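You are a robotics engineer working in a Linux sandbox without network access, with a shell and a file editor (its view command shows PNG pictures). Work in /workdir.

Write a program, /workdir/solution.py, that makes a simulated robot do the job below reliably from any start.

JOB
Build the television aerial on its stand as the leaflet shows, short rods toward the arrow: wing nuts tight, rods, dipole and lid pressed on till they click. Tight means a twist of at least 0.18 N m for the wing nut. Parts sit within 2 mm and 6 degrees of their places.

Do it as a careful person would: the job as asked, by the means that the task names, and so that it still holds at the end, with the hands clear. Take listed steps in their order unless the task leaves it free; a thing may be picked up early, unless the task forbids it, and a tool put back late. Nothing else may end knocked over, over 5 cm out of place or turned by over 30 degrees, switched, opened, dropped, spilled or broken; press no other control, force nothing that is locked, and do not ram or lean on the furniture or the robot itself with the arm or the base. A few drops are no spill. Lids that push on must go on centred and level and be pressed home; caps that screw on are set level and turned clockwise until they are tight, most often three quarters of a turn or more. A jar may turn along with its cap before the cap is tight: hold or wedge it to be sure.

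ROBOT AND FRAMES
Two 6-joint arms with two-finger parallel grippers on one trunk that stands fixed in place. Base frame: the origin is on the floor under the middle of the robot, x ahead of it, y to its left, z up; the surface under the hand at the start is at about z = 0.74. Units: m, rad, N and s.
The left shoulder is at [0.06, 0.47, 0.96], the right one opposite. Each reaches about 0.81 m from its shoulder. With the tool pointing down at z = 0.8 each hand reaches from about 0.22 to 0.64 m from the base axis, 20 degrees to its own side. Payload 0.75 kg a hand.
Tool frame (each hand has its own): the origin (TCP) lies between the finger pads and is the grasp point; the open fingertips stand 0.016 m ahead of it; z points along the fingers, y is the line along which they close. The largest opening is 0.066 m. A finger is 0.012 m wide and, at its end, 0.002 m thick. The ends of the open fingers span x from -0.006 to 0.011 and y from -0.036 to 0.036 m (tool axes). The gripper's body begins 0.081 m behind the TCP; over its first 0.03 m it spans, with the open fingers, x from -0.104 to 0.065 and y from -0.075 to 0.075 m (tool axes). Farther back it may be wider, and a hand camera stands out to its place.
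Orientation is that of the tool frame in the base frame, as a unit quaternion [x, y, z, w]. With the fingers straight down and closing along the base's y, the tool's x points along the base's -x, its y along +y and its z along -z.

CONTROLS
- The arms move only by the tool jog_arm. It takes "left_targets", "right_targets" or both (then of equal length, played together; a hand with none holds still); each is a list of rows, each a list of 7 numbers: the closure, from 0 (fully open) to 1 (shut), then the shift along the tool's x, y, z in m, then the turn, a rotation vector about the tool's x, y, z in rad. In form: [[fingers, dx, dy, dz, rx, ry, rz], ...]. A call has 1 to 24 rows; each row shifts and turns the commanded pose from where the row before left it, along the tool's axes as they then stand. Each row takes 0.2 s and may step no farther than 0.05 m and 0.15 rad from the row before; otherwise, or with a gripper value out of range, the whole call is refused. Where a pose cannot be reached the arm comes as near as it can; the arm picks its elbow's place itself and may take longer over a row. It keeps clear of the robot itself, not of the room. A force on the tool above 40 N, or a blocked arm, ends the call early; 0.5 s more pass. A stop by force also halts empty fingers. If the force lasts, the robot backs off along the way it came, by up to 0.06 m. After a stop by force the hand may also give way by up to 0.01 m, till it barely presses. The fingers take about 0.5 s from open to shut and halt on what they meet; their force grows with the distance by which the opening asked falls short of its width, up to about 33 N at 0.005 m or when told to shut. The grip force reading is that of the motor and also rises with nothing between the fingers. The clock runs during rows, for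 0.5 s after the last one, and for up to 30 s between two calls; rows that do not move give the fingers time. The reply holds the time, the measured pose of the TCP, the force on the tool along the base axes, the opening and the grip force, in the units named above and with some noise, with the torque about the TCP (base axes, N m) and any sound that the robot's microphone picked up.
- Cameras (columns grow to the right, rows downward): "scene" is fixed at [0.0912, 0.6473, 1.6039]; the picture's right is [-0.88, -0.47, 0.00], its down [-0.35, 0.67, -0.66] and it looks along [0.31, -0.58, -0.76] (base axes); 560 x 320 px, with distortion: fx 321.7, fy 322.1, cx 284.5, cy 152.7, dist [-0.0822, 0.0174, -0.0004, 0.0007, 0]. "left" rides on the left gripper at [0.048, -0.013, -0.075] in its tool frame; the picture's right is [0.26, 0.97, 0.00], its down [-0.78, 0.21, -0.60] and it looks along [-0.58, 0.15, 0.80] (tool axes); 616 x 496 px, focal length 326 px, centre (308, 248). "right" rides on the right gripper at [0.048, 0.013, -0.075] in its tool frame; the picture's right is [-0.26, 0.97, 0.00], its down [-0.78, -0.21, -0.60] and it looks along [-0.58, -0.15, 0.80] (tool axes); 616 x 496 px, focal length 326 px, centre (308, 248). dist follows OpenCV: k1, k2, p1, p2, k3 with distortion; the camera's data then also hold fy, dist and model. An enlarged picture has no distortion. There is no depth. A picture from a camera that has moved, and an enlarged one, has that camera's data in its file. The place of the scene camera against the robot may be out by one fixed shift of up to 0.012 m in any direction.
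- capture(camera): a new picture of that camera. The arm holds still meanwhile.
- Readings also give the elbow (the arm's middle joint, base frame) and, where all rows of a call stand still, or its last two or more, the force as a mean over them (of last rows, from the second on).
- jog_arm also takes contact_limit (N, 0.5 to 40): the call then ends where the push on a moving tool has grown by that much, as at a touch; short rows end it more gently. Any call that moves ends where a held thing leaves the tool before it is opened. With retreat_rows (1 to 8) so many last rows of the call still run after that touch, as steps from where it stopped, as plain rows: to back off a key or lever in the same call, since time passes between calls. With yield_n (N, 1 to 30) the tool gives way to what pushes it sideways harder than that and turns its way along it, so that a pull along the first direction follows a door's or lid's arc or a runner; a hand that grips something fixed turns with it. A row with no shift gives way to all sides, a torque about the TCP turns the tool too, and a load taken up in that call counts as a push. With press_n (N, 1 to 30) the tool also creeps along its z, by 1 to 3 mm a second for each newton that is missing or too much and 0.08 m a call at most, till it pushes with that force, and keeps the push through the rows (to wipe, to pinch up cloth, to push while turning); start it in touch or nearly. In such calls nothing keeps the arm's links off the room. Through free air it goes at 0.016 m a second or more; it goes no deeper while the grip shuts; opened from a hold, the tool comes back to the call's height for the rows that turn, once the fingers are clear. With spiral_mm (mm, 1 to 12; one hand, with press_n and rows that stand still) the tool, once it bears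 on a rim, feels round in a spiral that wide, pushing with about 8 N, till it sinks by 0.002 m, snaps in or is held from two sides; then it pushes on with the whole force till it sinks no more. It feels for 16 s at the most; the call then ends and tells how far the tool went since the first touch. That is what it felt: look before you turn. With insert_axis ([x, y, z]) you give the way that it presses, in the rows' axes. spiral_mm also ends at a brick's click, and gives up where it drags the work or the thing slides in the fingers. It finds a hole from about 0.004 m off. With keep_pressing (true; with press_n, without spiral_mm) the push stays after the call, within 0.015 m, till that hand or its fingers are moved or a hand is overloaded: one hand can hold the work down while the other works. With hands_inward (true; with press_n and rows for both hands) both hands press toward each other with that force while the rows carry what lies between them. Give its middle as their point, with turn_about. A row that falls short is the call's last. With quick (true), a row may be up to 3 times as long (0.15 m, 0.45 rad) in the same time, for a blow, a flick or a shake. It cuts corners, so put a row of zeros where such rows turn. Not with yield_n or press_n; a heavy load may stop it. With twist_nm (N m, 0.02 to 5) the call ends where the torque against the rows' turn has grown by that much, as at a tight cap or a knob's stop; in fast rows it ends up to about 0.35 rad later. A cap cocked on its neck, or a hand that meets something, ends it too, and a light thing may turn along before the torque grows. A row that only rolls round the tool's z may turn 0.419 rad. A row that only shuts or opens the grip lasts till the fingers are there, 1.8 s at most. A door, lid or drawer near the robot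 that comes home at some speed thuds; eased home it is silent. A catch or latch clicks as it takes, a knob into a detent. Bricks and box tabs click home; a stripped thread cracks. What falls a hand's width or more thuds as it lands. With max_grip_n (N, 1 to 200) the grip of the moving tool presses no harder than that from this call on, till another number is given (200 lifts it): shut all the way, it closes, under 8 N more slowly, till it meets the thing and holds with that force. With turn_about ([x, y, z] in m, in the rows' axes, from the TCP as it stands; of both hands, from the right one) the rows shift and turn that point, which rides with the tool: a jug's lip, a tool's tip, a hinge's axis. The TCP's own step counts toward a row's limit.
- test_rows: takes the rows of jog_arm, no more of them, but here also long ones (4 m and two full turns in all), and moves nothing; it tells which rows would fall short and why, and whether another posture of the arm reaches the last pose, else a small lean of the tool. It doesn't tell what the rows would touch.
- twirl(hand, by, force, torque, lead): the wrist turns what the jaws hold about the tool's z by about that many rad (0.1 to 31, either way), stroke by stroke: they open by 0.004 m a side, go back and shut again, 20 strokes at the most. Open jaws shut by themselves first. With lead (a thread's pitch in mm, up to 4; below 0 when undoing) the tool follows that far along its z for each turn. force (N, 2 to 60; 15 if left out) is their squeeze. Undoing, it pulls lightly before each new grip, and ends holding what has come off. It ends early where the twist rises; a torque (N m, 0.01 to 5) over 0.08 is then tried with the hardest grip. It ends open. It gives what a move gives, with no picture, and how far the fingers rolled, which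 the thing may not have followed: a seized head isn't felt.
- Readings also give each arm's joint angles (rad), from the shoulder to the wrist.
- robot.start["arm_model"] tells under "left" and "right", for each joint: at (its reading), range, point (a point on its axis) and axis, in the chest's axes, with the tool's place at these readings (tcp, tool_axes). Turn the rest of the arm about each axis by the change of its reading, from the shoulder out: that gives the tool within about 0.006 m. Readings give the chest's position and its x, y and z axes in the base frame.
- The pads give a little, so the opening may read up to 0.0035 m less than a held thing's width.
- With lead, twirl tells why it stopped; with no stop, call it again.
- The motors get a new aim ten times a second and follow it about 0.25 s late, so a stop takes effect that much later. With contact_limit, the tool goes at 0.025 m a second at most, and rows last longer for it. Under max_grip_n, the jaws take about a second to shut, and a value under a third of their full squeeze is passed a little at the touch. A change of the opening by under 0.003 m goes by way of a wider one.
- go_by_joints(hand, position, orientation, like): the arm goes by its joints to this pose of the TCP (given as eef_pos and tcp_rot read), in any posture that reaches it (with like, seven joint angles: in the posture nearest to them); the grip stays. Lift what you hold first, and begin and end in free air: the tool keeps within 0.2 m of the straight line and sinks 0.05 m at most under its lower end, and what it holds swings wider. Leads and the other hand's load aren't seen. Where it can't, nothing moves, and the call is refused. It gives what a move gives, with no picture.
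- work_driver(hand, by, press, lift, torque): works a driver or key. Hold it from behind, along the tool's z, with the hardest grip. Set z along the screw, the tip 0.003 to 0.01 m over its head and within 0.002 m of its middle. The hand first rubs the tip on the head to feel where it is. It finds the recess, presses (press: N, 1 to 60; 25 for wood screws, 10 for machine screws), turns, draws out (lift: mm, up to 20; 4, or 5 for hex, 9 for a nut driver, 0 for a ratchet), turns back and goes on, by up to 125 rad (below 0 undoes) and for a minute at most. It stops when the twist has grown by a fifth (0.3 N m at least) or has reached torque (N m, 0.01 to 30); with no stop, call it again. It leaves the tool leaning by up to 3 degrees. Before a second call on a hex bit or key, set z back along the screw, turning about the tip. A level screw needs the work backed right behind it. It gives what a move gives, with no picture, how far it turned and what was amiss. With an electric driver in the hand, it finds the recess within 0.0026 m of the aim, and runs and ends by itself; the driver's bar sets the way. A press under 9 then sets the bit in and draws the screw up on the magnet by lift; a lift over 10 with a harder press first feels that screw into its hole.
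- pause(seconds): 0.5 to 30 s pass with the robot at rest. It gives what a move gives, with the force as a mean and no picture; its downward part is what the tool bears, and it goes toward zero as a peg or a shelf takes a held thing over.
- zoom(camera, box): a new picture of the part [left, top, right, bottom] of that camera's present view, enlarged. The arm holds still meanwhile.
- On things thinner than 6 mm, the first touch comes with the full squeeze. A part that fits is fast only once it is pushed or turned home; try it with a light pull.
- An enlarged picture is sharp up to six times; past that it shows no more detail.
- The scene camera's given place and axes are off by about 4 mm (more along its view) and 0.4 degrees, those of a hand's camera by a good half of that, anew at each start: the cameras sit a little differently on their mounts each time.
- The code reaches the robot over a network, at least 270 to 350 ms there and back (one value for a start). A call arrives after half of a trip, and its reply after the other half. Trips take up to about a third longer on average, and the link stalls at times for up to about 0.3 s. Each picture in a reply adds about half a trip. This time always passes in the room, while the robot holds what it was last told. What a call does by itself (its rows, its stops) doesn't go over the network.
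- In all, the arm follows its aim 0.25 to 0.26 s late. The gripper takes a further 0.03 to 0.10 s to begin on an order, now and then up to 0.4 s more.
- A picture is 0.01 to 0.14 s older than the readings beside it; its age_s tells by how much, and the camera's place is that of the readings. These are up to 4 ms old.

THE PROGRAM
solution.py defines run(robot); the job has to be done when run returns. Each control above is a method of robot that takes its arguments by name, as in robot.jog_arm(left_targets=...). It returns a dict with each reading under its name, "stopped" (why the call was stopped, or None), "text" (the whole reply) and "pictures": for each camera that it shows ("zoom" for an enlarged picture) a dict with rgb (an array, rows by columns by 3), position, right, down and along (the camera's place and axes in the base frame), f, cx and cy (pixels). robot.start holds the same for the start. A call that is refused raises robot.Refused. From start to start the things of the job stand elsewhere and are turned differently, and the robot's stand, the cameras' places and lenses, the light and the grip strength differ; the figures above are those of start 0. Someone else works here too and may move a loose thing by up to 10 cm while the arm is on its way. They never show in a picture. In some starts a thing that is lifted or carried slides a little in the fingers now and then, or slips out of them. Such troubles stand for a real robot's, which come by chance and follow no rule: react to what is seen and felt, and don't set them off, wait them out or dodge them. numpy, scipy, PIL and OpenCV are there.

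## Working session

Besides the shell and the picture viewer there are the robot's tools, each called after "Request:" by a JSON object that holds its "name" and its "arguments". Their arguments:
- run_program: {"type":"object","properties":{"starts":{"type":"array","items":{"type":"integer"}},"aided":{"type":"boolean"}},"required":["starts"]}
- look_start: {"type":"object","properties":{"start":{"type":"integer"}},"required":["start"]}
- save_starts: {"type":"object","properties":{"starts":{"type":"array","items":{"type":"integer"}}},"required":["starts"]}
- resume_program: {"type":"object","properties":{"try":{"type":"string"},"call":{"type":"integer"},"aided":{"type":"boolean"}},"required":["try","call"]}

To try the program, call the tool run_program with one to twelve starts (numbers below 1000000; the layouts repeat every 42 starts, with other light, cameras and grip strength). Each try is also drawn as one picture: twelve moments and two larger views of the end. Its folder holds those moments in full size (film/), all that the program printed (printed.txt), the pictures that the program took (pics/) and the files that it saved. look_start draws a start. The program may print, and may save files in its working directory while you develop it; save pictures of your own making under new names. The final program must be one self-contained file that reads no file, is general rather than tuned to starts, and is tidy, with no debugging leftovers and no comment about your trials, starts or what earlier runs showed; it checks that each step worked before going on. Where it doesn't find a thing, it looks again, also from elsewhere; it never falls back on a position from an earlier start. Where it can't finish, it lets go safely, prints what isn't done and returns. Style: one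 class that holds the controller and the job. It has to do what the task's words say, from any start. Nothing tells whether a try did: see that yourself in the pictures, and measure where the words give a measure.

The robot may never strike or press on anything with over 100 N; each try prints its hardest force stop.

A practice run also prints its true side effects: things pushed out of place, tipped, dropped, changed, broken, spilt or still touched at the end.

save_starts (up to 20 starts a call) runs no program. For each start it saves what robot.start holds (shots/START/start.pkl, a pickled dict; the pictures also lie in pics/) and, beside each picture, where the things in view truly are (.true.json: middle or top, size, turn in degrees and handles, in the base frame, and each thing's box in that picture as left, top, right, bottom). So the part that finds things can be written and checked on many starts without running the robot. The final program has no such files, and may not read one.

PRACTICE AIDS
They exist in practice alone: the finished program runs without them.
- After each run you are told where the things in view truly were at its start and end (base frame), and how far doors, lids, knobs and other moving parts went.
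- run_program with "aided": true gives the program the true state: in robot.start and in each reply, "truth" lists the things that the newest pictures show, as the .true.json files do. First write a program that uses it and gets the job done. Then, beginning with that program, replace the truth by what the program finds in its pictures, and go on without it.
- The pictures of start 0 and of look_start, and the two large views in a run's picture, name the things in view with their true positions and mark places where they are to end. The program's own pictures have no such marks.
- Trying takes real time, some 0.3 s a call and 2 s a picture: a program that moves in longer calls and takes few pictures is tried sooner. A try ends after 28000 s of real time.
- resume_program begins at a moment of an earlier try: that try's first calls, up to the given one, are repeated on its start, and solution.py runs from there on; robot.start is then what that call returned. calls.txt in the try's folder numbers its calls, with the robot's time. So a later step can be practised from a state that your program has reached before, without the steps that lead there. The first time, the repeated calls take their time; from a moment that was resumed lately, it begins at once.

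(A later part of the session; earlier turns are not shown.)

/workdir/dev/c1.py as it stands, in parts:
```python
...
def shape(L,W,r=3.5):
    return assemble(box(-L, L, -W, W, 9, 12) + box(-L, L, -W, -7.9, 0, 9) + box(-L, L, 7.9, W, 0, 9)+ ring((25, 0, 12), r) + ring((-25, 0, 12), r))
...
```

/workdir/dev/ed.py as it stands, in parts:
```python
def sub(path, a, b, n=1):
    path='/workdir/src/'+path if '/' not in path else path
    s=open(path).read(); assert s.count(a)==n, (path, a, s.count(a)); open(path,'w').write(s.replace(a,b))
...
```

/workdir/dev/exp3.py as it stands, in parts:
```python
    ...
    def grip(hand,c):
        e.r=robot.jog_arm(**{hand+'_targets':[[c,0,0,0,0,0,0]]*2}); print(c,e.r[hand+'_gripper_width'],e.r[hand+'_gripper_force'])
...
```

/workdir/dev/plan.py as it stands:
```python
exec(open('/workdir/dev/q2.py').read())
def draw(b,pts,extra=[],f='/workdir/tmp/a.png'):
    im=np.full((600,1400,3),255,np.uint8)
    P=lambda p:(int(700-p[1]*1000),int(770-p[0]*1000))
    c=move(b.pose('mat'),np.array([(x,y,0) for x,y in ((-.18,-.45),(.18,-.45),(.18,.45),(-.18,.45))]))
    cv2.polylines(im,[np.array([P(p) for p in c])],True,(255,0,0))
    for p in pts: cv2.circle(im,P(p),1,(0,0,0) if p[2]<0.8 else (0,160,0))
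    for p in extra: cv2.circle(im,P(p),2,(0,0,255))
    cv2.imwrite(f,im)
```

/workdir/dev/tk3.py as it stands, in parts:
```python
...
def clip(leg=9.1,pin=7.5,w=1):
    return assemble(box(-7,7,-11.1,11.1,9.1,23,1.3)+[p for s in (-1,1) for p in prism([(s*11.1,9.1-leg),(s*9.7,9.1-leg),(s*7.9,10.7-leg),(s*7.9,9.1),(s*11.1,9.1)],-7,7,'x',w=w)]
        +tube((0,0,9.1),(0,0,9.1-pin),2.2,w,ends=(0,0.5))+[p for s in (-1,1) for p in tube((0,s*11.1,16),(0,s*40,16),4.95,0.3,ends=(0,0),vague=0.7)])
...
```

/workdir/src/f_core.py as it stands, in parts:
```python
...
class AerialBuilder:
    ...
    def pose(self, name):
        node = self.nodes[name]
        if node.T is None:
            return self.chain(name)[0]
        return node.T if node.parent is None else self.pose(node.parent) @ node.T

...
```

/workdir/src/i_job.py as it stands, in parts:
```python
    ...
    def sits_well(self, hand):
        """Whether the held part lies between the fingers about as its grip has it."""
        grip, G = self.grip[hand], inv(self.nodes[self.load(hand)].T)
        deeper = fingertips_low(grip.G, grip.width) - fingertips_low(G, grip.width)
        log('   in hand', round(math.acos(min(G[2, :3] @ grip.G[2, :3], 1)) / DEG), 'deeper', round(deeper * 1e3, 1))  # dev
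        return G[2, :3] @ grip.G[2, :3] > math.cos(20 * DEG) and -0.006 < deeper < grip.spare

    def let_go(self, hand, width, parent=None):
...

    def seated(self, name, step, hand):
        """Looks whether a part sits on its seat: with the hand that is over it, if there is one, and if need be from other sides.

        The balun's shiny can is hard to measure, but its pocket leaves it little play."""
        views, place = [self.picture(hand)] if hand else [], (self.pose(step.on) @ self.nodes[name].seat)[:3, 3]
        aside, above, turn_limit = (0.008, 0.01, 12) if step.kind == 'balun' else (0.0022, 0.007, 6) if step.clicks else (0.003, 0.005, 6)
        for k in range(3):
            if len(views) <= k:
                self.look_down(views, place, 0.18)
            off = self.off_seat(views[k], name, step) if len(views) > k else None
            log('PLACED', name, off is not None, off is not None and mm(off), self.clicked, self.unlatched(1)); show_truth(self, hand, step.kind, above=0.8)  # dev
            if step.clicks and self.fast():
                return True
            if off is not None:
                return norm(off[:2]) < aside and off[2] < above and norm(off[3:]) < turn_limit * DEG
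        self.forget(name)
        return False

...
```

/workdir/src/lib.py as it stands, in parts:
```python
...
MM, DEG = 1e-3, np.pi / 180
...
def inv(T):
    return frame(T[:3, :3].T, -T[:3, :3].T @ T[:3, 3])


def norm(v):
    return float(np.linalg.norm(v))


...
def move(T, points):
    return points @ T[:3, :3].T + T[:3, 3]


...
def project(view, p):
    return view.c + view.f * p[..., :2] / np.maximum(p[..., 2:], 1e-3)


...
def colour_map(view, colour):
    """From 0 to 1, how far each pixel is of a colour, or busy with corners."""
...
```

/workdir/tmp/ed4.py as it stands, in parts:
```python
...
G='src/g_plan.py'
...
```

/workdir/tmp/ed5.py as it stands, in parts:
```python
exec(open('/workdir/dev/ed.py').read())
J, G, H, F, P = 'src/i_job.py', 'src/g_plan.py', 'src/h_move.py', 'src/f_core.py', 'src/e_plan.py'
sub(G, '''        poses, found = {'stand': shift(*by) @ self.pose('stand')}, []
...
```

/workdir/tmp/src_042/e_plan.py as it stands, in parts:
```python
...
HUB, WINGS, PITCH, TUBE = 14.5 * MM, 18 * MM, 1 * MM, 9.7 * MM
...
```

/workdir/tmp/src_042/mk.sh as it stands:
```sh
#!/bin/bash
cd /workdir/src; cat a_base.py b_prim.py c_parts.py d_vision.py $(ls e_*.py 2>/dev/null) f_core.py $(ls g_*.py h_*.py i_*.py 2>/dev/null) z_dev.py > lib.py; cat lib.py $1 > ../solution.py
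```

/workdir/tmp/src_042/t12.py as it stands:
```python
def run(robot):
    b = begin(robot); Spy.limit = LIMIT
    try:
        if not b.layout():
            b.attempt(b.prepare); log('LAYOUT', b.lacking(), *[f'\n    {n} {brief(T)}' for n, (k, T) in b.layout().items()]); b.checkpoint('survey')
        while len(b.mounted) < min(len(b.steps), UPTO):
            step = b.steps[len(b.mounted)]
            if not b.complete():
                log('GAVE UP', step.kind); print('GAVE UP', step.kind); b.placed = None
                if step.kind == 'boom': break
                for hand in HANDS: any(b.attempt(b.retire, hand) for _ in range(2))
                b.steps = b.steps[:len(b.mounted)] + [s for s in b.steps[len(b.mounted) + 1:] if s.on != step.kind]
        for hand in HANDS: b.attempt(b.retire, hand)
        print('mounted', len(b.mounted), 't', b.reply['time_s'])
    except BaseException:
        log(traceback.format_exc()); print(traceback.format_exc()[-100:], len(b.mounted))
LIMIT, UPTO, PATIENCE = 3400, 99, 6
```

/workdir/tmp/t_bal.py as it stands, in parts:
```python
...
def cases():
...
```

```bash
cd /workdir/tmp; cat > t_bal2.py <<'E'
src=open('t_bal.py').read().split("if __name__")[0]; exec(src)
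ims=[]
for tag,b,view,step,seat in cases():
    C=inv(b.pose(view.camera))@b.pose('dipole')
    g=colour_map(view,'green'); t=np.linspace(-0.8,0.8,15)
    res=[]
    for d in (0.5,1.2,2.2,3):
      out=[]
      sides=[[(s*(14.5+d),19.5*k,28) for k in t] for s in (-1,1)]+[[(14.5*k,s*(19.5+d),28) for k in t] for s in (-1,1)]
      for side in sides:
        uv=np.rint(project(view,move(C,np.array(side)*MM))).astype(int).clip(0,np.array(g.shape[::-1])-1)
        out.append(round(float(g[uv[:,1],uv[:,0]].mean()),2))
      res.append(max(out))
    print(tag,res,end='; ')
    if tag in('42/33','42/41','41/33','42/26'):
      u,v=project(view,move(C,np.array([0,0,0.028]))).astype(int)
      im=view.rgb[...,::-1].astype(np.uint8).copy(); im2=im.copy(); im2[g>0.3]=(255,0,255)
      for side in [[(s*16.7,19.5*k,28) for k in t] for s in (-1,1)]+[[(14.5*k,s*21.7,28) for k in t] for s in (-1,1)]:
        uv=np.rint(project(view,move(C,np.array(side)*MM))).astype(int); im2[uv[:,1],uv[:,0]]=(0,255,255)
      ims.append(np.vstack([cv2.resize(np.pad(x,((70,70),(70,70),(0,0)))[v:v+140,u:u+140],None,fx=2,fy=2) for x in (im,im2)]))
cv2.imwrite('a.png',np.hstack(ims))
E
python3 t_bal2.py
```

```text
41/10 [0.0, 0.0, 0.0, 0.0]; 41/23 [0.0, 0.0, 0.0, 0.0]; 41/24 [0.0, 0.0, 0.0, 0.0]; 41/25 [0.0, 0.0, 0.0, 0.0]; 41/27 [0.0, 0.0, 0.0, 0.0]; 41/29 [0.0, 0.0, 0.0, 0.0]; 41/30 [0.0, 0.0, 0.0, 0.0]; 41/31 [0.0, 0.0, 0.0, 0.0]; 41/32 [0.0, 0.0, 0.0, 0.0]; 41/33 [0.0, 0.0, 0.0, 0.0]; 42/26 [0.0, 0.0, 0.0, 0.0]; 42/28 [0.0, 0.0, 0.0, 0.0]; 42/29 [0.0, 0.0, 0.0, 0.0]; 42/33 [0.21, 0.21, 0.22, 0.2]; 42/34 [0.0, 0.0, 0.0, 0.0]; 42/35 [0.0, 0.0, 0.0, 0.0]; 42/36 [0.0, 0.0, 0.0, 0.0]; 42/37 [0.0, 0.0, 0.0, 0.0]; 42/38 [0.0, 0.0, 0.0, 0.0]; 42/39 [0.0, 0.0, 0.0, 0.0]; 42/40 [0.0, 0.0, 0.0, 0.0]; 42/41 [0.0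, 0.0, 0.0, 0.0]; 
```

View /workdir/tmp/a.png

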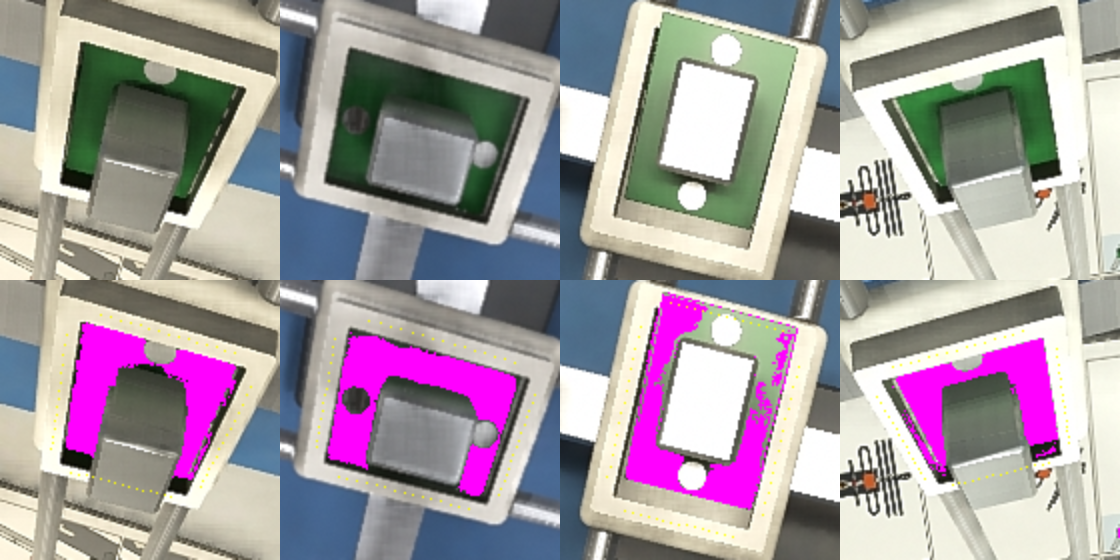

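```bash
cd /workdir; cat > tmp/ed6.py <<'E'
exec(open('/workdir/dev/ed.py').read())
sub('src/i_job.py','''    def seated(self, name, step, hand):
''','''    def on_rim(self, view):
        """Whether the balun's green board covers a side of the rim of its pocket."""
        along, C = np.linspace(-0.8, 0.8, 15), inv(self.pose(view.camera)) @ self.pose('dipole')
        sides = [[(s * 16.7, k * 19.5, 28) for k in along] for s in (-1, 1)] + [[(k * 14.5, s * 21.7, 28) for k in along] for s in (-1, 1)]
        uv = np.array([project(view, move(C, np.array(side) * MM)) for side in sides], np.float32)
        red, green, blue = cv2.split(cv2.remap(view.rgb.astype(np.float32), uv, None, cv2.INTER_LINEAR))
        return (green > 1.1 * np.maximum(red, blue) + 3).mean(axis=1).max() > 0.35

    def seated(self, name, step, hand):
''')
sub('src/i_job.py','''            if off is not None:
                return norm(off[:2]) < aside''','''            if off is not None and name == 'balun' and self.on_rim(views[k]):
                return False
            if off is not None:
                return norm(off[:2]) < aside''')
sub('src/i_job.py','''        return G[2, :3] @ grip.G[2, :3] > math.cos(20 * DEG) and -0.006 < deeper < grip.spare
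''','''        swivel, spare = (20 * DEG, grip.spare) if grip.width > TUBE else (30 * DEG, max(grip.spare, 0.007))
        return G[2, :3] @ grip.G[2, :3] > math.cos(swivel) and -0.006 < deeper < spare
''')
E
python3 tmp/ed6.py; grep -n "TUBE" src/[a-i]_*.py | cut -c1-230; ./src/mk.sh t12.py; cd tmp; cat > t_bal2.py <<'E'
src=open('t_bal.py').read().split("if __name__")[0]; exec(src)
print([(tag) for tag,b,view,step,seat in cases() if b.on_rim(view)])
E
python3 t_bal2.py; sed -n '/^GRIPS/,/^LEAFLET/p' ../src/e_plan.py | cut -c1-240 | head -70
```

```text
src/e_plan.py:139:HUB, WINGS, PITCH, TUBE = 14.5 * MM, 18 * MM, 1 * MM, 9.7 * MM
src/i_job.py:95:        swivel, spare = (20 * DEG, grip.spare) if grip.width > TUBE else (30 * DEG, max(grip.spare, 0.007))
src/i_job.py:348:        if self.grip[hand].width > TUBE:
['42/33']
GRIPS = {
    'stand': grips((-10.1, 0, 82.8), 26.6, fits=False),
    'boom': grips((8, 0, 8.5), 15, depth=6) + pinches((8, 0, 7.5), 15, 'z'),
    'clamp': grips((0, 0, 7.5), 22.2) + pinches((0, 0, 6), 12, 'z') + [
        grip for s in (-1, 1) for grip in grips((23 * s, 0, 7.5), 22.2, fits=False, cost=0.7)
        + grips((31 * s, 0, 7.5), 22.2, fits=False, cost=1.7) + pinches((23 * s, 0, 6), 22.2, 'y')],
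    'nut': grips((0, 0, 5), 14.5, depth=3.8) + grips((0, 0, 12), 31.5, 90, False, 0.5, ALL_ROUND) + pinches((0, 0, 4.5), 14.5, 'y')
        + [grip for y in (-7, 7) for grip in grips((0, y, 4.5), 9, 0, False, 3.0, ALL_ROUND, (90,))],
    'bracket': grips((-4.5, 0, 21), 14.8) + grips((19.5, 0, 53), 14.8, cost=0.7) + [
        grip for x, top in STEPS[1:] for grip in pinches((x, 0, top - 6), 14.8, 'y') + pinches((x + 3, 0, top - 6), 12, 'z')]
        + grips((43.4, 0, 87), 24, 90, False, 0.5, ALL_ROUND),
    'dipole': grips((0, 0, 20), 44.6, 90, depth=3.5) + grips((0, 0, 20), 54, cost=0.5, depth=3.7)
        + pinches((0, 0, 18.4), 44.6, 'x') + pinches((0, 0, 18.4), 54, 'y') + pinches((14, 9.5, 14), 28, 'z') + pinches((-14, 9.5, 14), 28, 'z')
        + [grip for y in (-60, 60) for grip in grips((0, y, 17), 38.6, 90, False, 2.0, ALL_ROUND)],
    'balun': grips((0, 0, 15), 16, 90, depth=6) + grips((0, 0, 15), 21.2, depth=6)
        + pinches((0, 0, 11), 16, 'x') + pinches((0, 0, 11), 21.2, 'y') + pinches((0, 0, 0.6), 28, 'x') + pinches((0, 0, 0.6), 38, 'y'),
    'lid': grips((0, 0, 14), 44, 90, depth=7) + grips((0, 0, 14), 54, cost=0.5, depth=7)
        + pinches((0, 0, 12), 44, 'x') + pinches((0, 0, 12), 54, 'y'),
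    **dict.fromkeys(ROD_LENGTHS, ROD_GRIPS)}
MIDDLES = {'stand': (0, 0, 10), 'boom': (13, 0, 7.5), 'clamp': (0, 0, 7.5), 'nut': (0, 0, 7), 'bracket': (8, 0, 34), 'dipole': (0, 0, 18), 'balun': (0, 0, 7),
           'lid': (0, 0, 15), **dict.fromkeys(ROD_LENGTHS, (0, 0, 15))}
SMALL, STRADDLING = ('clamp', 'nut', 'balun', 'lid'), ('dipole', *ROD_LENGTHS)
STROKE, CLEAR, DRIVE, FINISH, CLENCH = np.pi + 0.65, 0.042, 0.0185, 0.0165, 0.0135
HUB, WINGS, PITCH, TUBE = 14.5 * MM, 18 * MM, 1 * MM, 9.7 * MM
TUMBLES = [(np.array([np.eye(3)] + [turn(size * axis) for axis in spokes(UP, 16)[:16]]),
            np.array([turn(size * axis) for axis in np.vstack([np.eye(3), -np.eye(3)])])) for size in (0.05, 0.01, 0.002)]


def resting(kind, R):
    """The pose into which a part falls when it is let go on a level surface (z = 0), turned by R."""
    corners = SHAPES[kind].corners - np.array(MIDDLES[kind]) * MM
    for tips, rolls in TUMBLES:
        for _ in range(200):
            ways = np.vstack([tips @ R, R @ rolls])
            best = np.argmax((ways[:, 2] @ corners.T).min(1) - 1e-7 * (np.arange(len(ways)) > 0))
            R = ways[best]
            if not best:
                break
    return grounded(kind, R)


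def grounded(kind, R):
    return lifted(frame(R), -lowest(SHAPES[kind], frame(R)))


def righting(kind, G, width):
    """The ways to set a part that is held so down on z = 0, first those in which it falls least and ends most nearly upright."""
    upright, middle = grounded(kind, np.eye(3)), np.append(np.array(MIDDLES[kind]) * MM, 1)
    options = [Rec(held=upright, lands=upright, cost=lean(G))] if lean(G) < 48.5 * DEG else []
    for bearing, drop in itertools.product(() if options else np.arange(8) * np.pi / 4, (0, 0.012)):
        turns = {slant: ry(slant) @ rz(bearing) @ DOWN @ G[:3, :3].T for slant in np.arange(10, 71, 5) * DEG}
        for slant in sorted(turns, key=lambda slant: -turns[slant][2, 2]):
            held = lifted(grounded(kind, turns[slant]), drop)
            if lowest(BODY, held @ G) > 0.007 and fingertips_low(held @ G, width + 0.008) > 0.001 and (held - upright)[2] @ middle < 0.04:
                lands = max((resting(kind, ry(error) @ turns[slant]) for error in (-6 * DEG, 3 * DEG)), key=tilt)
                cost = 8 * tilt(lands) + 2 * tilt(inv(lands) @ held) + (held - lands)[2] @ middle / 0.006 + slant
                options.append(Rec(held=held, lands=lands, cost=cost))
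                break
    return sorted(options, key=lambda option: option.cost)


def leaflet_step(kind, on, x, z, first, turns=2, thread=0.0):
    """A part's seat (mm) on another, how far above it they first meet, in how many ways it can be turned there,
    and how far it is screwed down from there. The held part goes no lower than floor, and is pressed with force at most.
    A shallow one is in when it has got lower by drop than where it was blocked."""
    seats = [frame(rz(2 * np.pi * k / turns), (x * MM, 0, z * MM)) for k in range(turns)]
    floor, force = (-2, 11) if kind in ROD_LENGTHS else (3.5 if kind == 'lid' else -5, 24)
    drop = {'nut': 1.95, 'balun': 3.75, 'lid': 2.3}.get(kind, np.inf)
    return Rec(kind=kind, on=on, seats=seats, first=first * MM, thread=thread * MM, floor=floor * MM, drop=drop * MM, force=force,
               clicks=kind in ('lid', *STRADDLING))
```

```bash
cd /workdir; for d in runs/042_start*; do echo $d $(grep CHECKPOINT $d/log.txt | head -1 | awk '{print $NF}') $(grep CHECKPOINT $d/log.txt | tail -1 | awk '{print $1,$(NF-4),$(NF-2),$NF}'); done; nproc; cat src/f_core.py
```

```text
runs/042_start26 15:06:16 [1170] 2149.7 149 15:52:29
runs/042_start28 15:05:58 [1290] 2253.7 148 15:57:24
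runs/042_start29 15:04:37 [1261] 2528.3 260 16:04:11
runs/042_start33 15:08:45 [868] 1761.5 108 15:44:14
runs/042_start34 15:05:34 [1043] 1738.9 410 15:56:28
runs/042_start35 15:06:06 [1014] 1797.8 125 15:46:32
runs/042_start36 15:05:01 [1172] 2165.3 154 15:53:03
runs/042_start37 15:05:50 [1706] 2839.5 199 16:12:15
runs/042_start38 15:05:30 [1193] 2020.7 136 15:50:45
runs/042_start39 15:04:57 [1293] 2159.1 155 15:54:56
runs/042_start40 15:05:24 [1611] 3049.0 249 16:15:03
runs/042_start41 15:04:30 [651] 1218.7 79 15:32:23
2
# ---------------------------------------------------------------- the controller and the job
JOINT_ERRORS = np.array([[0.014, 0.016, 0.02, 0.028, 0.034, 0.034], [0, 0.0015, 0.003, 0.02, 0.02, 0], [0.003] * 6, [0.003] * 6])
WOBBLE = spread(0.8, 0.8, 0.8, 0.18, 0.18, 0.12)
FIT_NOISE = spread(0.12, 0.12, 0.12, 0.1, 0.1, 0.1)
MAT_NOISE = spread(3, 5, 4, 0.5, 0.5, 0.4)
SAG = np.array([0, 0.025, 0.004, 0, 0.002, 0])
PLAY = np.array([0.0024, 0.019, 0.006, 0.0015, 0.003, 0.0024])
STIFFNESS = np.array([300.0, 530, 300, 100, 130, 30])
SLIDING = spread(1, 1, 0.1, 0.03, 0.03, 0.3)
SIDESTEPS = [far * rz(k * np.pi / 6) @ [1, 0, rise] for far in (0.03, 0.06, 0.1, 0.15) for rise in (0.6, 0.13) for k in range(12)]
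SLIDES = np.array([rz(slant * DEG) @ [sign * by * MM, 0, 0] for by in (20, 32, 44, 60, 80) for slant in (0, 22, -22, 45, -45) for sign in (1, -1)])
PECKS = np.array([(0, 0), (0, 0), (0, -1), (0, 1), (-1, 0), (1, 0), (-1, -1), (1, 1), (1, -1), (-1, 1)]) * 1.2 * MM
SWEEP = np.array([0, 0, -1, 1, -2, 2, 0, -1, 1, 0]) * 1.2 * MM
ASKEW = [frame(rz(k * np.pi / 3)) @ frame(ry(14 * DEG), (0.0025, 0, 0.008)) for k in range(6)]
HOLD_DOWN, PATIENCE = 5, 10


class AerialBuilder:
    def __init__(self, robot):
        self.robot, self.reply = robot, robot.start
        self.q = {hand: read_joints(robot.start, hand) for hand in HANDS}
        self.aim = {hand: self.q[hand].copy() for hand in HANDS}
        self.play = {hand: np.zeros(6) for hand in HANDS}
        self.lead = dict.fromkeys(HANDS, (-SAG, np.zeros(6)))
        self.closure, self.grip = dict.fromkeys(HANDS, 0.0), dict.fromkeys(HANDS)
        self.lens = {hand: inv(read_pose(robot.start, hand)) @ camera_pose(robot.start['pictures'][hand]) for hand in HANDS}
        self.nodes, self.P = {}, np.zeros((0, 0))
        self.steps, self.mounted, self.cleared, self.refuted, self.suspects, self.slides, self.shunned = list(LEAFLET), [], [], [], [], [], []
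        self.transfers = self.latched = self.clarity = self.wavered = self.chances = self.swept = self.balks = 0
        self.stage = self.placed = self.lost_at = None
        self.shifted = self.clicked = False
        self.add('mat', None, shift(0.48, 0, MAT), spread(50, 80, 0.3, 0.03, 0.03, 0.5))
        for hand in HANDS:
            self.add(hand + ' base', None, frame(None, SHOULDER[hand]), spread(3, 3, 3, 0.35, 0.35, 0.2))
            self.add(hand + ' arm', hand + ' base', None, JOINT_ERRORS.ravel() + 1e-9, hand=hand, errors=np.zeros((4, 6)))
            self.add(hand + ' wrist', hand + ' arm', np.eye(4), spread(1.2, 1.2, 1.2, 0.3, 0.3, 0.5))
            self.add(hand, hand + ' wrist', np.eye(4), WOBBLE)
            self.add(hand + ' camera', hand, self.lens[hand], spread(1.7, 1.7, 3.2, 0.25, 0.25, 0.25))
            self.find_fingers(hand, make_view(robot.start['pictures'][hand]))

    # ---- the filter: a tree of frames with one covariance
    def add(self, name, parent, T, deviations, **more):
        """Enters a frame, or starts it anew, at T in its parent."""
        size, count = len(self.P), len(deviations)
        at = self.nodes[name].at if name in self.nodes else slice(size, size + count)
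        if at.stop > size:
            self.P = np.pad(self.P, (0, count))
        self.P[at], self.P[:, at] = 0, 0
        self.P[at, at] = np.diag(np.square(deviations))
        kept = vars(self.nodes[name]) if name in self.nodes else {'kind': None}
        self.nodes[name] = Rec(**{**kept, 'parent': parent, 'T': T, 'at': at, **more})

    def joint_errors(self, hand, q):
        terms = np.array([np.ones(6), gravity_load(hand, q), np.sin(q), np.cos(q)])
        return (terms * self.nodes[hand + ' arm'].errors).sum(0), terms

    def chain(self, name):
        """A frame's pose in the base frame, and how each entry of the state nudges it."""
        if name is None:
            return np.eye(4), np.zeros((6, len(self.P)))
        node = self.nodes[name]
        T, J = self.chain(node.parent)
        step, own = node.T, np.eye(6)
        if step is None:
            errors, terms = self.joint_errors(node.hand, self.q[node.hand])
            q = self.q[node.hand] + errors
            step = shift(*-SHOULDER[node.hand]) @ forward(node.hand, q)
            own = np.tile(jacobian(node.hand, q), 4) * terms.ravel()
        J = adjoint(step) @ J
        J[:, node.at] += own
        return T @ step, J

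    def pose(self, name):
        node = self.nodes[name]
        if node.T is None:
            return self.chain(name)[0]
        return node.T if node.parent is None else self.pose(node.parent) @ node.T

    def relative(self, name, base):
        (T, J), (B, K) = self.chain(name), self.chain(base)
        D = inv(B) @ T
        return D, J - adjoint(D) @ K

    def doubt(self, name, base=None):
        J = self.relative(name, base)[1]
        return np.sqrt(np.diag(J @ self.P @ J.T))

    def update(self, J, H, pull):
        """Takes in a measurement of the nudge J, given by its information H and information vector."""
        gain = self.P @ J.T @ np.linalg.inv(np.eye(len(H)) + H @ J @ self.P @ J.T)
        change = gain @ pull
        self.P -= gain @ H @ J @ self.P
        self.P = (self.P + self.P.T) / 2
        for node in self.nodes.values():
            if node.T is None:
                node.errors = node.errors + change[node.at].reshape(4, 6)
            else:
                node.T = nudge(node.T, change[node.at])

    def absorb(self, J, cover, found, noise):
        """Takes in a fit that was made with the prior covariance cover, and may be off by some noise about its middle."""
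        A = adjoint(shift(*-found.middle))
        damp = np.linalg.inv(np.eye(6) + found.H @ A @ np.diag(noise ** 2) @ A.T)
        self.update(J, damp @ found.H, damp @ (found.H + np.linalg.inv(cover)) @ found.away)

    def tie(self, name, base, T, deviations):
        """Takes in that a frame lies at T in another, within deviations along T's axes."""
        D, J = self.relative(name, base)
        H = np.diag(1 / np.square(deviations))
        self.update(J, H, H @ offset(D, T))

    def loosen(self, name, deviations):
        at = self.nodes[name].at
        self.P[at, at] += np.diag(np.square(deviations))

    def swivels(self, name, cover):
        """The poses in the tool's frame into which a part may have turned, if it is held."""
        node = self.nodes[name]
        way = adjoint(inv(shift(*-PAD) @ node.T))[4]
        count = min(int(2.5 * math.sqrt(way @ cover @ way) / (3 * DEG)), 14) * (node.parent in HANDS)
        return [turned(node.T, [0, 3 * DEG * k, 0], PAD) for k in range(-count, count + 1) if k]

    def swivel(self, hand, angle):
        """Takes in that the held part may have turned between the pads by about that angle."""
        node = self.nodes[self.load(hand)]
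        way = adjoint(shift(*-PAD) @ node.T)[:, 4] * angle
        self.P[node.at, node.at] += np.outer(way, way)

    def attach(self, name, parent):
        node = self.nodes[name]
        node.T, J = self.relative(name, parent)
        node.parent = parent
        self.P[node.at] = J @ self.P
        self.P[:, node.at] = self.P @ J.T

    def note_joints(self, hand, q):
        """Follows the arm to q; what the model of its errors leaves over fades along the way."""
        node, kept = self.nodes[hand], np.exp(-norm(q - self.q[hand]) / 0.8 - 0.01)
        self.q[hand], node.T = q, nudge(np.eye(4), kept * offset(np.eye(4), node.T))
        self.P[node.at] *= kept
        self.P[:, node.at] *= kept
        self.loosen(hand, WOBBLE * np.sqrt(1 - kept ** 2))

    def joints_for(self, hand, T, margin=0.0):
        """The joint readings at which the tool truly is at T, or None."""
        tool = self.nodes[hand + ' wrist'].T @ self.nodes[hand].T
        q = inverse(hand, shift(*SHOULDER[hand]) @ inv(self.nodes[hand + ' base'].T) @ T @ inv(tool), -0.12)
        if q is not None:
            q = q - self.joint_errors(hand, q - self.nodes[hand + ' arm'].errors[0])[0]
        return q if q is not None and within_range(q, margin) else None

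    # ---- looking
    def width(self, hand):
        return float(self.reply[hand + '_gripper_width'])

    def find_fingers(self, hand, view):
        """Measures the camera's place on the hand by the edges of the fingers."""
        both = assemble([p for s in (-1, 1) for p in finger_shape(s, 500 * self.width(hand))])
        C, J = self.relative(hand, hand + ' camera')
        cover = J @ self.P @ J.T
        found = search(view, both, C, cover)
        if found and found.score > 0.2:
            self.absorb(J, cover, found, FIT_NOISE)

    def picture(self, hand):
        """A new view of the hand's camera."""
        reply = self.robot.capture(camera=hand)
        picture = reply['pictures'][hand]
        self.listen(hand, reply)
        self.note_joints(hand, joints_at(hand, self.q[hand], camera_pose(picture) @ inv(self.lens[hand])))
        return self.view_of(hand, picture)

    def view_of(self, hand, picture):
        view, eye = make_view(picture), inv(self.nodes[hand + ' camera'].T)
        view.hand, view.camera = hand, hand + ' camera'
        view.q, view.width = self.q[hand].copy(), self.width(hand)  # dev
        view.fingers = [(FINGERS[s], eye @ shift(y=s * self.width(hand) / 2)) for s in (-1, 1)]
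        return view

    def blockers(self, view, without=()):
        """The fingers and the parts that may stand in the way of a view."""
        eye = inv(self.pose(view.camera))
        return view.fingers + [(SHAPES[kind], eye @ T) for name, (kind, T) in self.layout().items() if name not in without]

    def match(self, view, name, slack=np.zeros(6), tries=4, riders=()):
        """The best fit in a view of a part, as one body with its riders; or None.

        It is sought where it is known to be, with some more slack for it or for the stand that it is mounted on."""
        (C, J), shape = self.relative(name, view.camera), SHAPES[self.nodes[name].kind]
        if riders:
            bodies = [(SHAPES[self.nodes[other].kind], inv(self.pose(view.camera)) @ self.pose(other)) for other in (name, *riders)]
            shape = joined([(other, inv(C) @ U) for other, U in bodies[:1] + overlapping(view, shape, C, bodies[1:], 1000)])
        play = J[:, self.nodes[self.carrier(name)].at] * slack
        cover = J @ self.P @ J.T + play @ play.T + np.diag(FIT_NOISE ** 2)
        others = [C @ inv(self.nodes[name].T) @ T for T in self.swivels(name, cover)]
        found = search(view, shape, C, cover, self.blockers(view, (name, *riders)), tries, others)
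        self.trace_fit(view, name + '+' * bool(riders), found, found is not None and found.score >= 0.25 and found.odd < 45, slack.any(), shape)  # dev
        if found is None or found.score < 0.25 or found.odd > 45:
            return None
        found.J, found.cover = J, cover
        return found

    def carrier(self, name):
        return 'stand' if name in self.mounted else name

    def locate(self, view, name, slack=None, tries=4, riders=()):
        """Takes in the fit of a part in a view. With slack, a clearly better fit farther away wins. Returns the fit or None."""
        found = self.match(view, name, tries=tries, riders=riders)
        if slack is not None:
            other = self.match(view, name, slack, 8, riders)
            if other and other.score > (0.35 * bool(riders) if not found else (1.12 if found.odd < 12 else 1) * found.score):
                self.loosen(self.carrier(name), slack)
                found = other
        if found:
            far = max(1.0, norm(move(found.C, found.middle)) / 0.13)
            self.absorb(found.J, found.cover, found, FIT_NOISE * (4 if riders else far))
        return found

    def locate_work(self, view, slack=5 * SLIDING):
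        """Takes in the fit of the stand with all that is mounted on it, as it may have been pushed a little."""
        first, *riders = self.mounted + ['stand']
        return self.locate(view, first, slack, riders=riders)

    # ---- moving
    def jog(self, hand, aims, closure=None, **options):
        """Sets the fingers and takes the commanded joints through the given ones. Returns why that was stopped, if it was."""
        if closure is not None:
            self.closure[hand] = float(np.clip(closure, 0, 1))
        stops, last, longest = [], self.aim[hand], spread(140, 140, 140, 24, 24, 24) if options.get('quick') else spread(45, 45, 45, 8, 8, 8)
        for aim in aims:
            step = offset(forward(hand, last), forward(hand, aim)) / longest
            stops += list(np.linspace(last, aim, int(max(norm(step[:3]), norm(step[3:]))) + 2)[1:])
            last = aim
        for k in range(0, len(stops), 24):
            rows, aim, play, T = [], self.aim[hand], self.play[hand], forward(hand, self.aim[hand])
            for q in stops[k:k + 24]:
                step = offset(T, forward(hand, q)).round(4)
                rows.append([self.closure[hand], *step.tolist()])
                T = nudge(T, step)
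                q = joints_at(hand, q, T)
                aim, play = q, np.clip(play + q - aim, -PLAY, PLAY)
            self.note_reply(hand, self.robot.jog_arm(**{hand + '_targets': rows}, **options))
            self.aim[hand], self.play[hand] = aim, play
            stopped = self.check_progress(hand)
            if stopped:
                return stopped
        return None

    def note_reply(self, moved, reply):
        """Takes in the readings after a hand has moved."""
        self.reply = reply
        for hand in HANDS:
            q = read_joints(reply, hand)
            if hand == moved or norm(q - self.q[hand]) > 0.003:
                self.note_joints(hand, q)
        self.listen(moved, reply)

    def check_progress(self, hand):
        """Why a move was stopped, if it was. An arm that lags is given time to catch up."""
        stopped, lagging = self.reply['stopped'], lambda: np.abs(self.q[hand] - self.aim[hand])[:5].max() > 0.08
        if stopped and 'now the measured one' in stopped:
            self.aim[hand], self.lead[hand] = self.q[hand].copy(), (-SAG, np.zeros(6))
        elif lagging():
            self.note_reply(hand, self.robot.pause(seconds=1))
            if lagging():
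                log('   RESYNC', hand, (self.q[hand] - self.aim[hand]).round(3))  # dev
                self.aim[hand], self.lead[hand] = self.q[hand] - SAG, (-SAG, np.zeros(6))
                return stopped or 'the arm has not followed'
        return stopped

    def listen(self, hand, reply):
        """Counts the parts that click on and pop off. A lid holds faster than the dipole under it."""
        for sound in re.findall('snap|click|pop', reply['text'].partition('heard')[2].partition('\n')[0]):
            self.latched = max(self.latched + (-1 if sound == 'pop' else 1), 0)
            self.clicked = sound != 'pop' or (self.clicked and self.step().kind == 'lid')
            if sound == 'pop':
                near = self.neighbours(move(self.pose(hand), PAD), 1.0, ['lid'])
                self.suspects = [other for name in near for other in [name] + ['lid'] * (name == 'dipole')]

    def step(self):
        return self.steps[min(len(self.mounted), len(self.steps) - 1)]

    def unlatched(self, more=0):
        """How many of the mounted parts, with so many more, lack their click."""
        return sum(step.clicks for step in self.steps[:len(self.mounted) + more]) - self.latched

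    def aims_along(self, hand, path, start=None):
        """What to command so that the joints follow a path, from a start or from where they are, in spite of the play
        that friction leaves them."""
        aims, aim, play, last = [], self.aim[hand], self.play[hand], self.q[hand] if start is None else start
        for q in path:
            take_up = (np.sign(q - last) * PLAY - play) * np.minimum(np.abs(q - last) / 0.0015, 1)
            if abs(take_up[1]) > 0.012:
                aims.append(aim + 0.8 * take_up)
            aim, play, last = aim + take_up + q - last, play + take_up, q
            aims.append(aim)
        return aims

    def line(self, hand, goal, pace):
        """Joint readings along the straight line from the tool's true pose to the goal."""
        start = self.pose(hand)
        way = offset(start, goal)
        count = int(np.ceil(max(norm(way[:3]) / pace, norm(way[3:]) / 0.08, 1e-6)))
        return self.through(hand, [nudge(start, way * (k + 1) / count) for k in range(count)])

    def through(self, hand, poses):
        """Joint readings for true poses of the tool.

        The shoulder has the most friction: where it would turn only slightly, the other joints stand in for it."""
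        path = [self.joints_for(hand, T, -0.04) for T in poses]
        if any(q is None for q in path):
            raise RuntimeError('the place is out of reach')
        if np.abs(np.array(path)[:, 1] - self.q[hand][1]).max() < 0.014:
            for q in path:
                J = np.diag([1, 1, 1, 0.01, 0.01, 0.01]) @ adjoint(shift(*PAD)) @ jacobian(hand, q)
                q += np.insert(np.linalg.lstsq(np.delete(J, 1, 1), J[:, 1], rcond=None)[0], 1, -1) * (q[1] - self.q[hand][1])
        return path

    def follow(self, hand, path, closure=None, **options):
        """Takes the joints along a path; False if the move was stopped."""
        return not self.jog(hand, self.aims_along(hand, path), closure, **options)

    def glide(self, hand, goal, pace=0.012, closure=None, **options):
        """Moves the tool straight to its goal, pace metres a row."""
        return self.follow(hand, self.line(hand, goal, pace), closure, **options)

    def set_fingers(self, hand, width):
        self.jog(hand, [self.aim[hand]], 1 - width / OPENING)

    def eased(self, hand, q, goal, joints):
        """The readings q, changed a little in those joints alone to take the foot of the load, or the fingertips, to where the goal has them."""
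        T, q = self.tool_at(hand, q), q.copy()
        W = np.diag([1, 1, 1 if min(joints) < 3 else 0.01, 0.01, 0.01, 0.1]) @ adjoint(frame(T[:3, :3].T)) @ adjoint(shift(*self.tip(hand)))
        q[joints] += np.linalg.lstsq((W @ jacobian(hand, q))[:, joints], W @ offset(T, goal), rcond=None)[0]
        return q

    def ease(self, hand, goal, joints):
        return self.follow(hand, [self.eased(hand, self.q[hand], goal, joints)])

    def tip(self, hand):
        return self.nodes[self.load(hand)].T[:3, 3] if self.load(hand) else PAD

    def settle(self, hand, goal, tolerance=0.0005):
        """Corrects what the last move left over sideways. The wrist does it, for it has the least friction."""
        for _ in range(4):
            if self.bearing(hand) > 10:
                raise RuntimeError('the hand has met something')
            self.note_lead(hand)
            error = move(goal, self.tip(hand)) - move(self.pose(hand), self.tip(hand))
            log('   settle', (error * 1e3).round(1), mm(offset(self.pose(hand), goal))[3:])  # dev
            if norm(error[:2]) > 0.004 or norm(offset(self.pose(hand), goal)[3:]) > 5 * DEG:
                self.glide(hand, lifted(goal, -max(error[2], 0)))
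            elif norm(error[:2]) > tolerance:
                self.ease(hand, goal, [3, 4, 5])
            else:
                return

    def bearing(self, hand):
        """The force with which the hand presses down."""
        return self.reply[hand + '_force'][2]

    def pressure(self, hand, force, way=-UP):
        """By how much the motors have to aim beyond the joints to press that way with that force, so that the tool does not slide sideways."""
        return jacobian(hand, self.q[hand])[:3].T @ (force * way @ self.pose(hand)[:3, :3]) / STIFFNESS

    def push(self, hand, force):
        self.jog(hand, [self.aim[hand] + self.pressure(hand, force * share) for share in (0.5, 1)])

    def note_lead(self, hand):
        """Notes how far the aim of the motors lies from the joints while the hand touches nothing."""
        self.lead[hand] = self.aim[hand] - self.q[hand] - 0.7 * self.play[hand], 0.3 * self.play[hand]

    def relax(self, hand, force=0):
        """Takes the aim of the motors back to where they only carry the arm, and press down with that force."""
        for _ in range(2):
            aim = self.q[hand] + self.lead[hand][0] + self.pressure(hand, force)
            self.jog(hand, [(self.aim[hand] + aim) / 2, aim])
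            self.play[hand] = self.lead[hand][1]
            state(self, hand, '   relaxed')  # dev
            if abs(self.bearing(hand) - force) < 6:
                return
```

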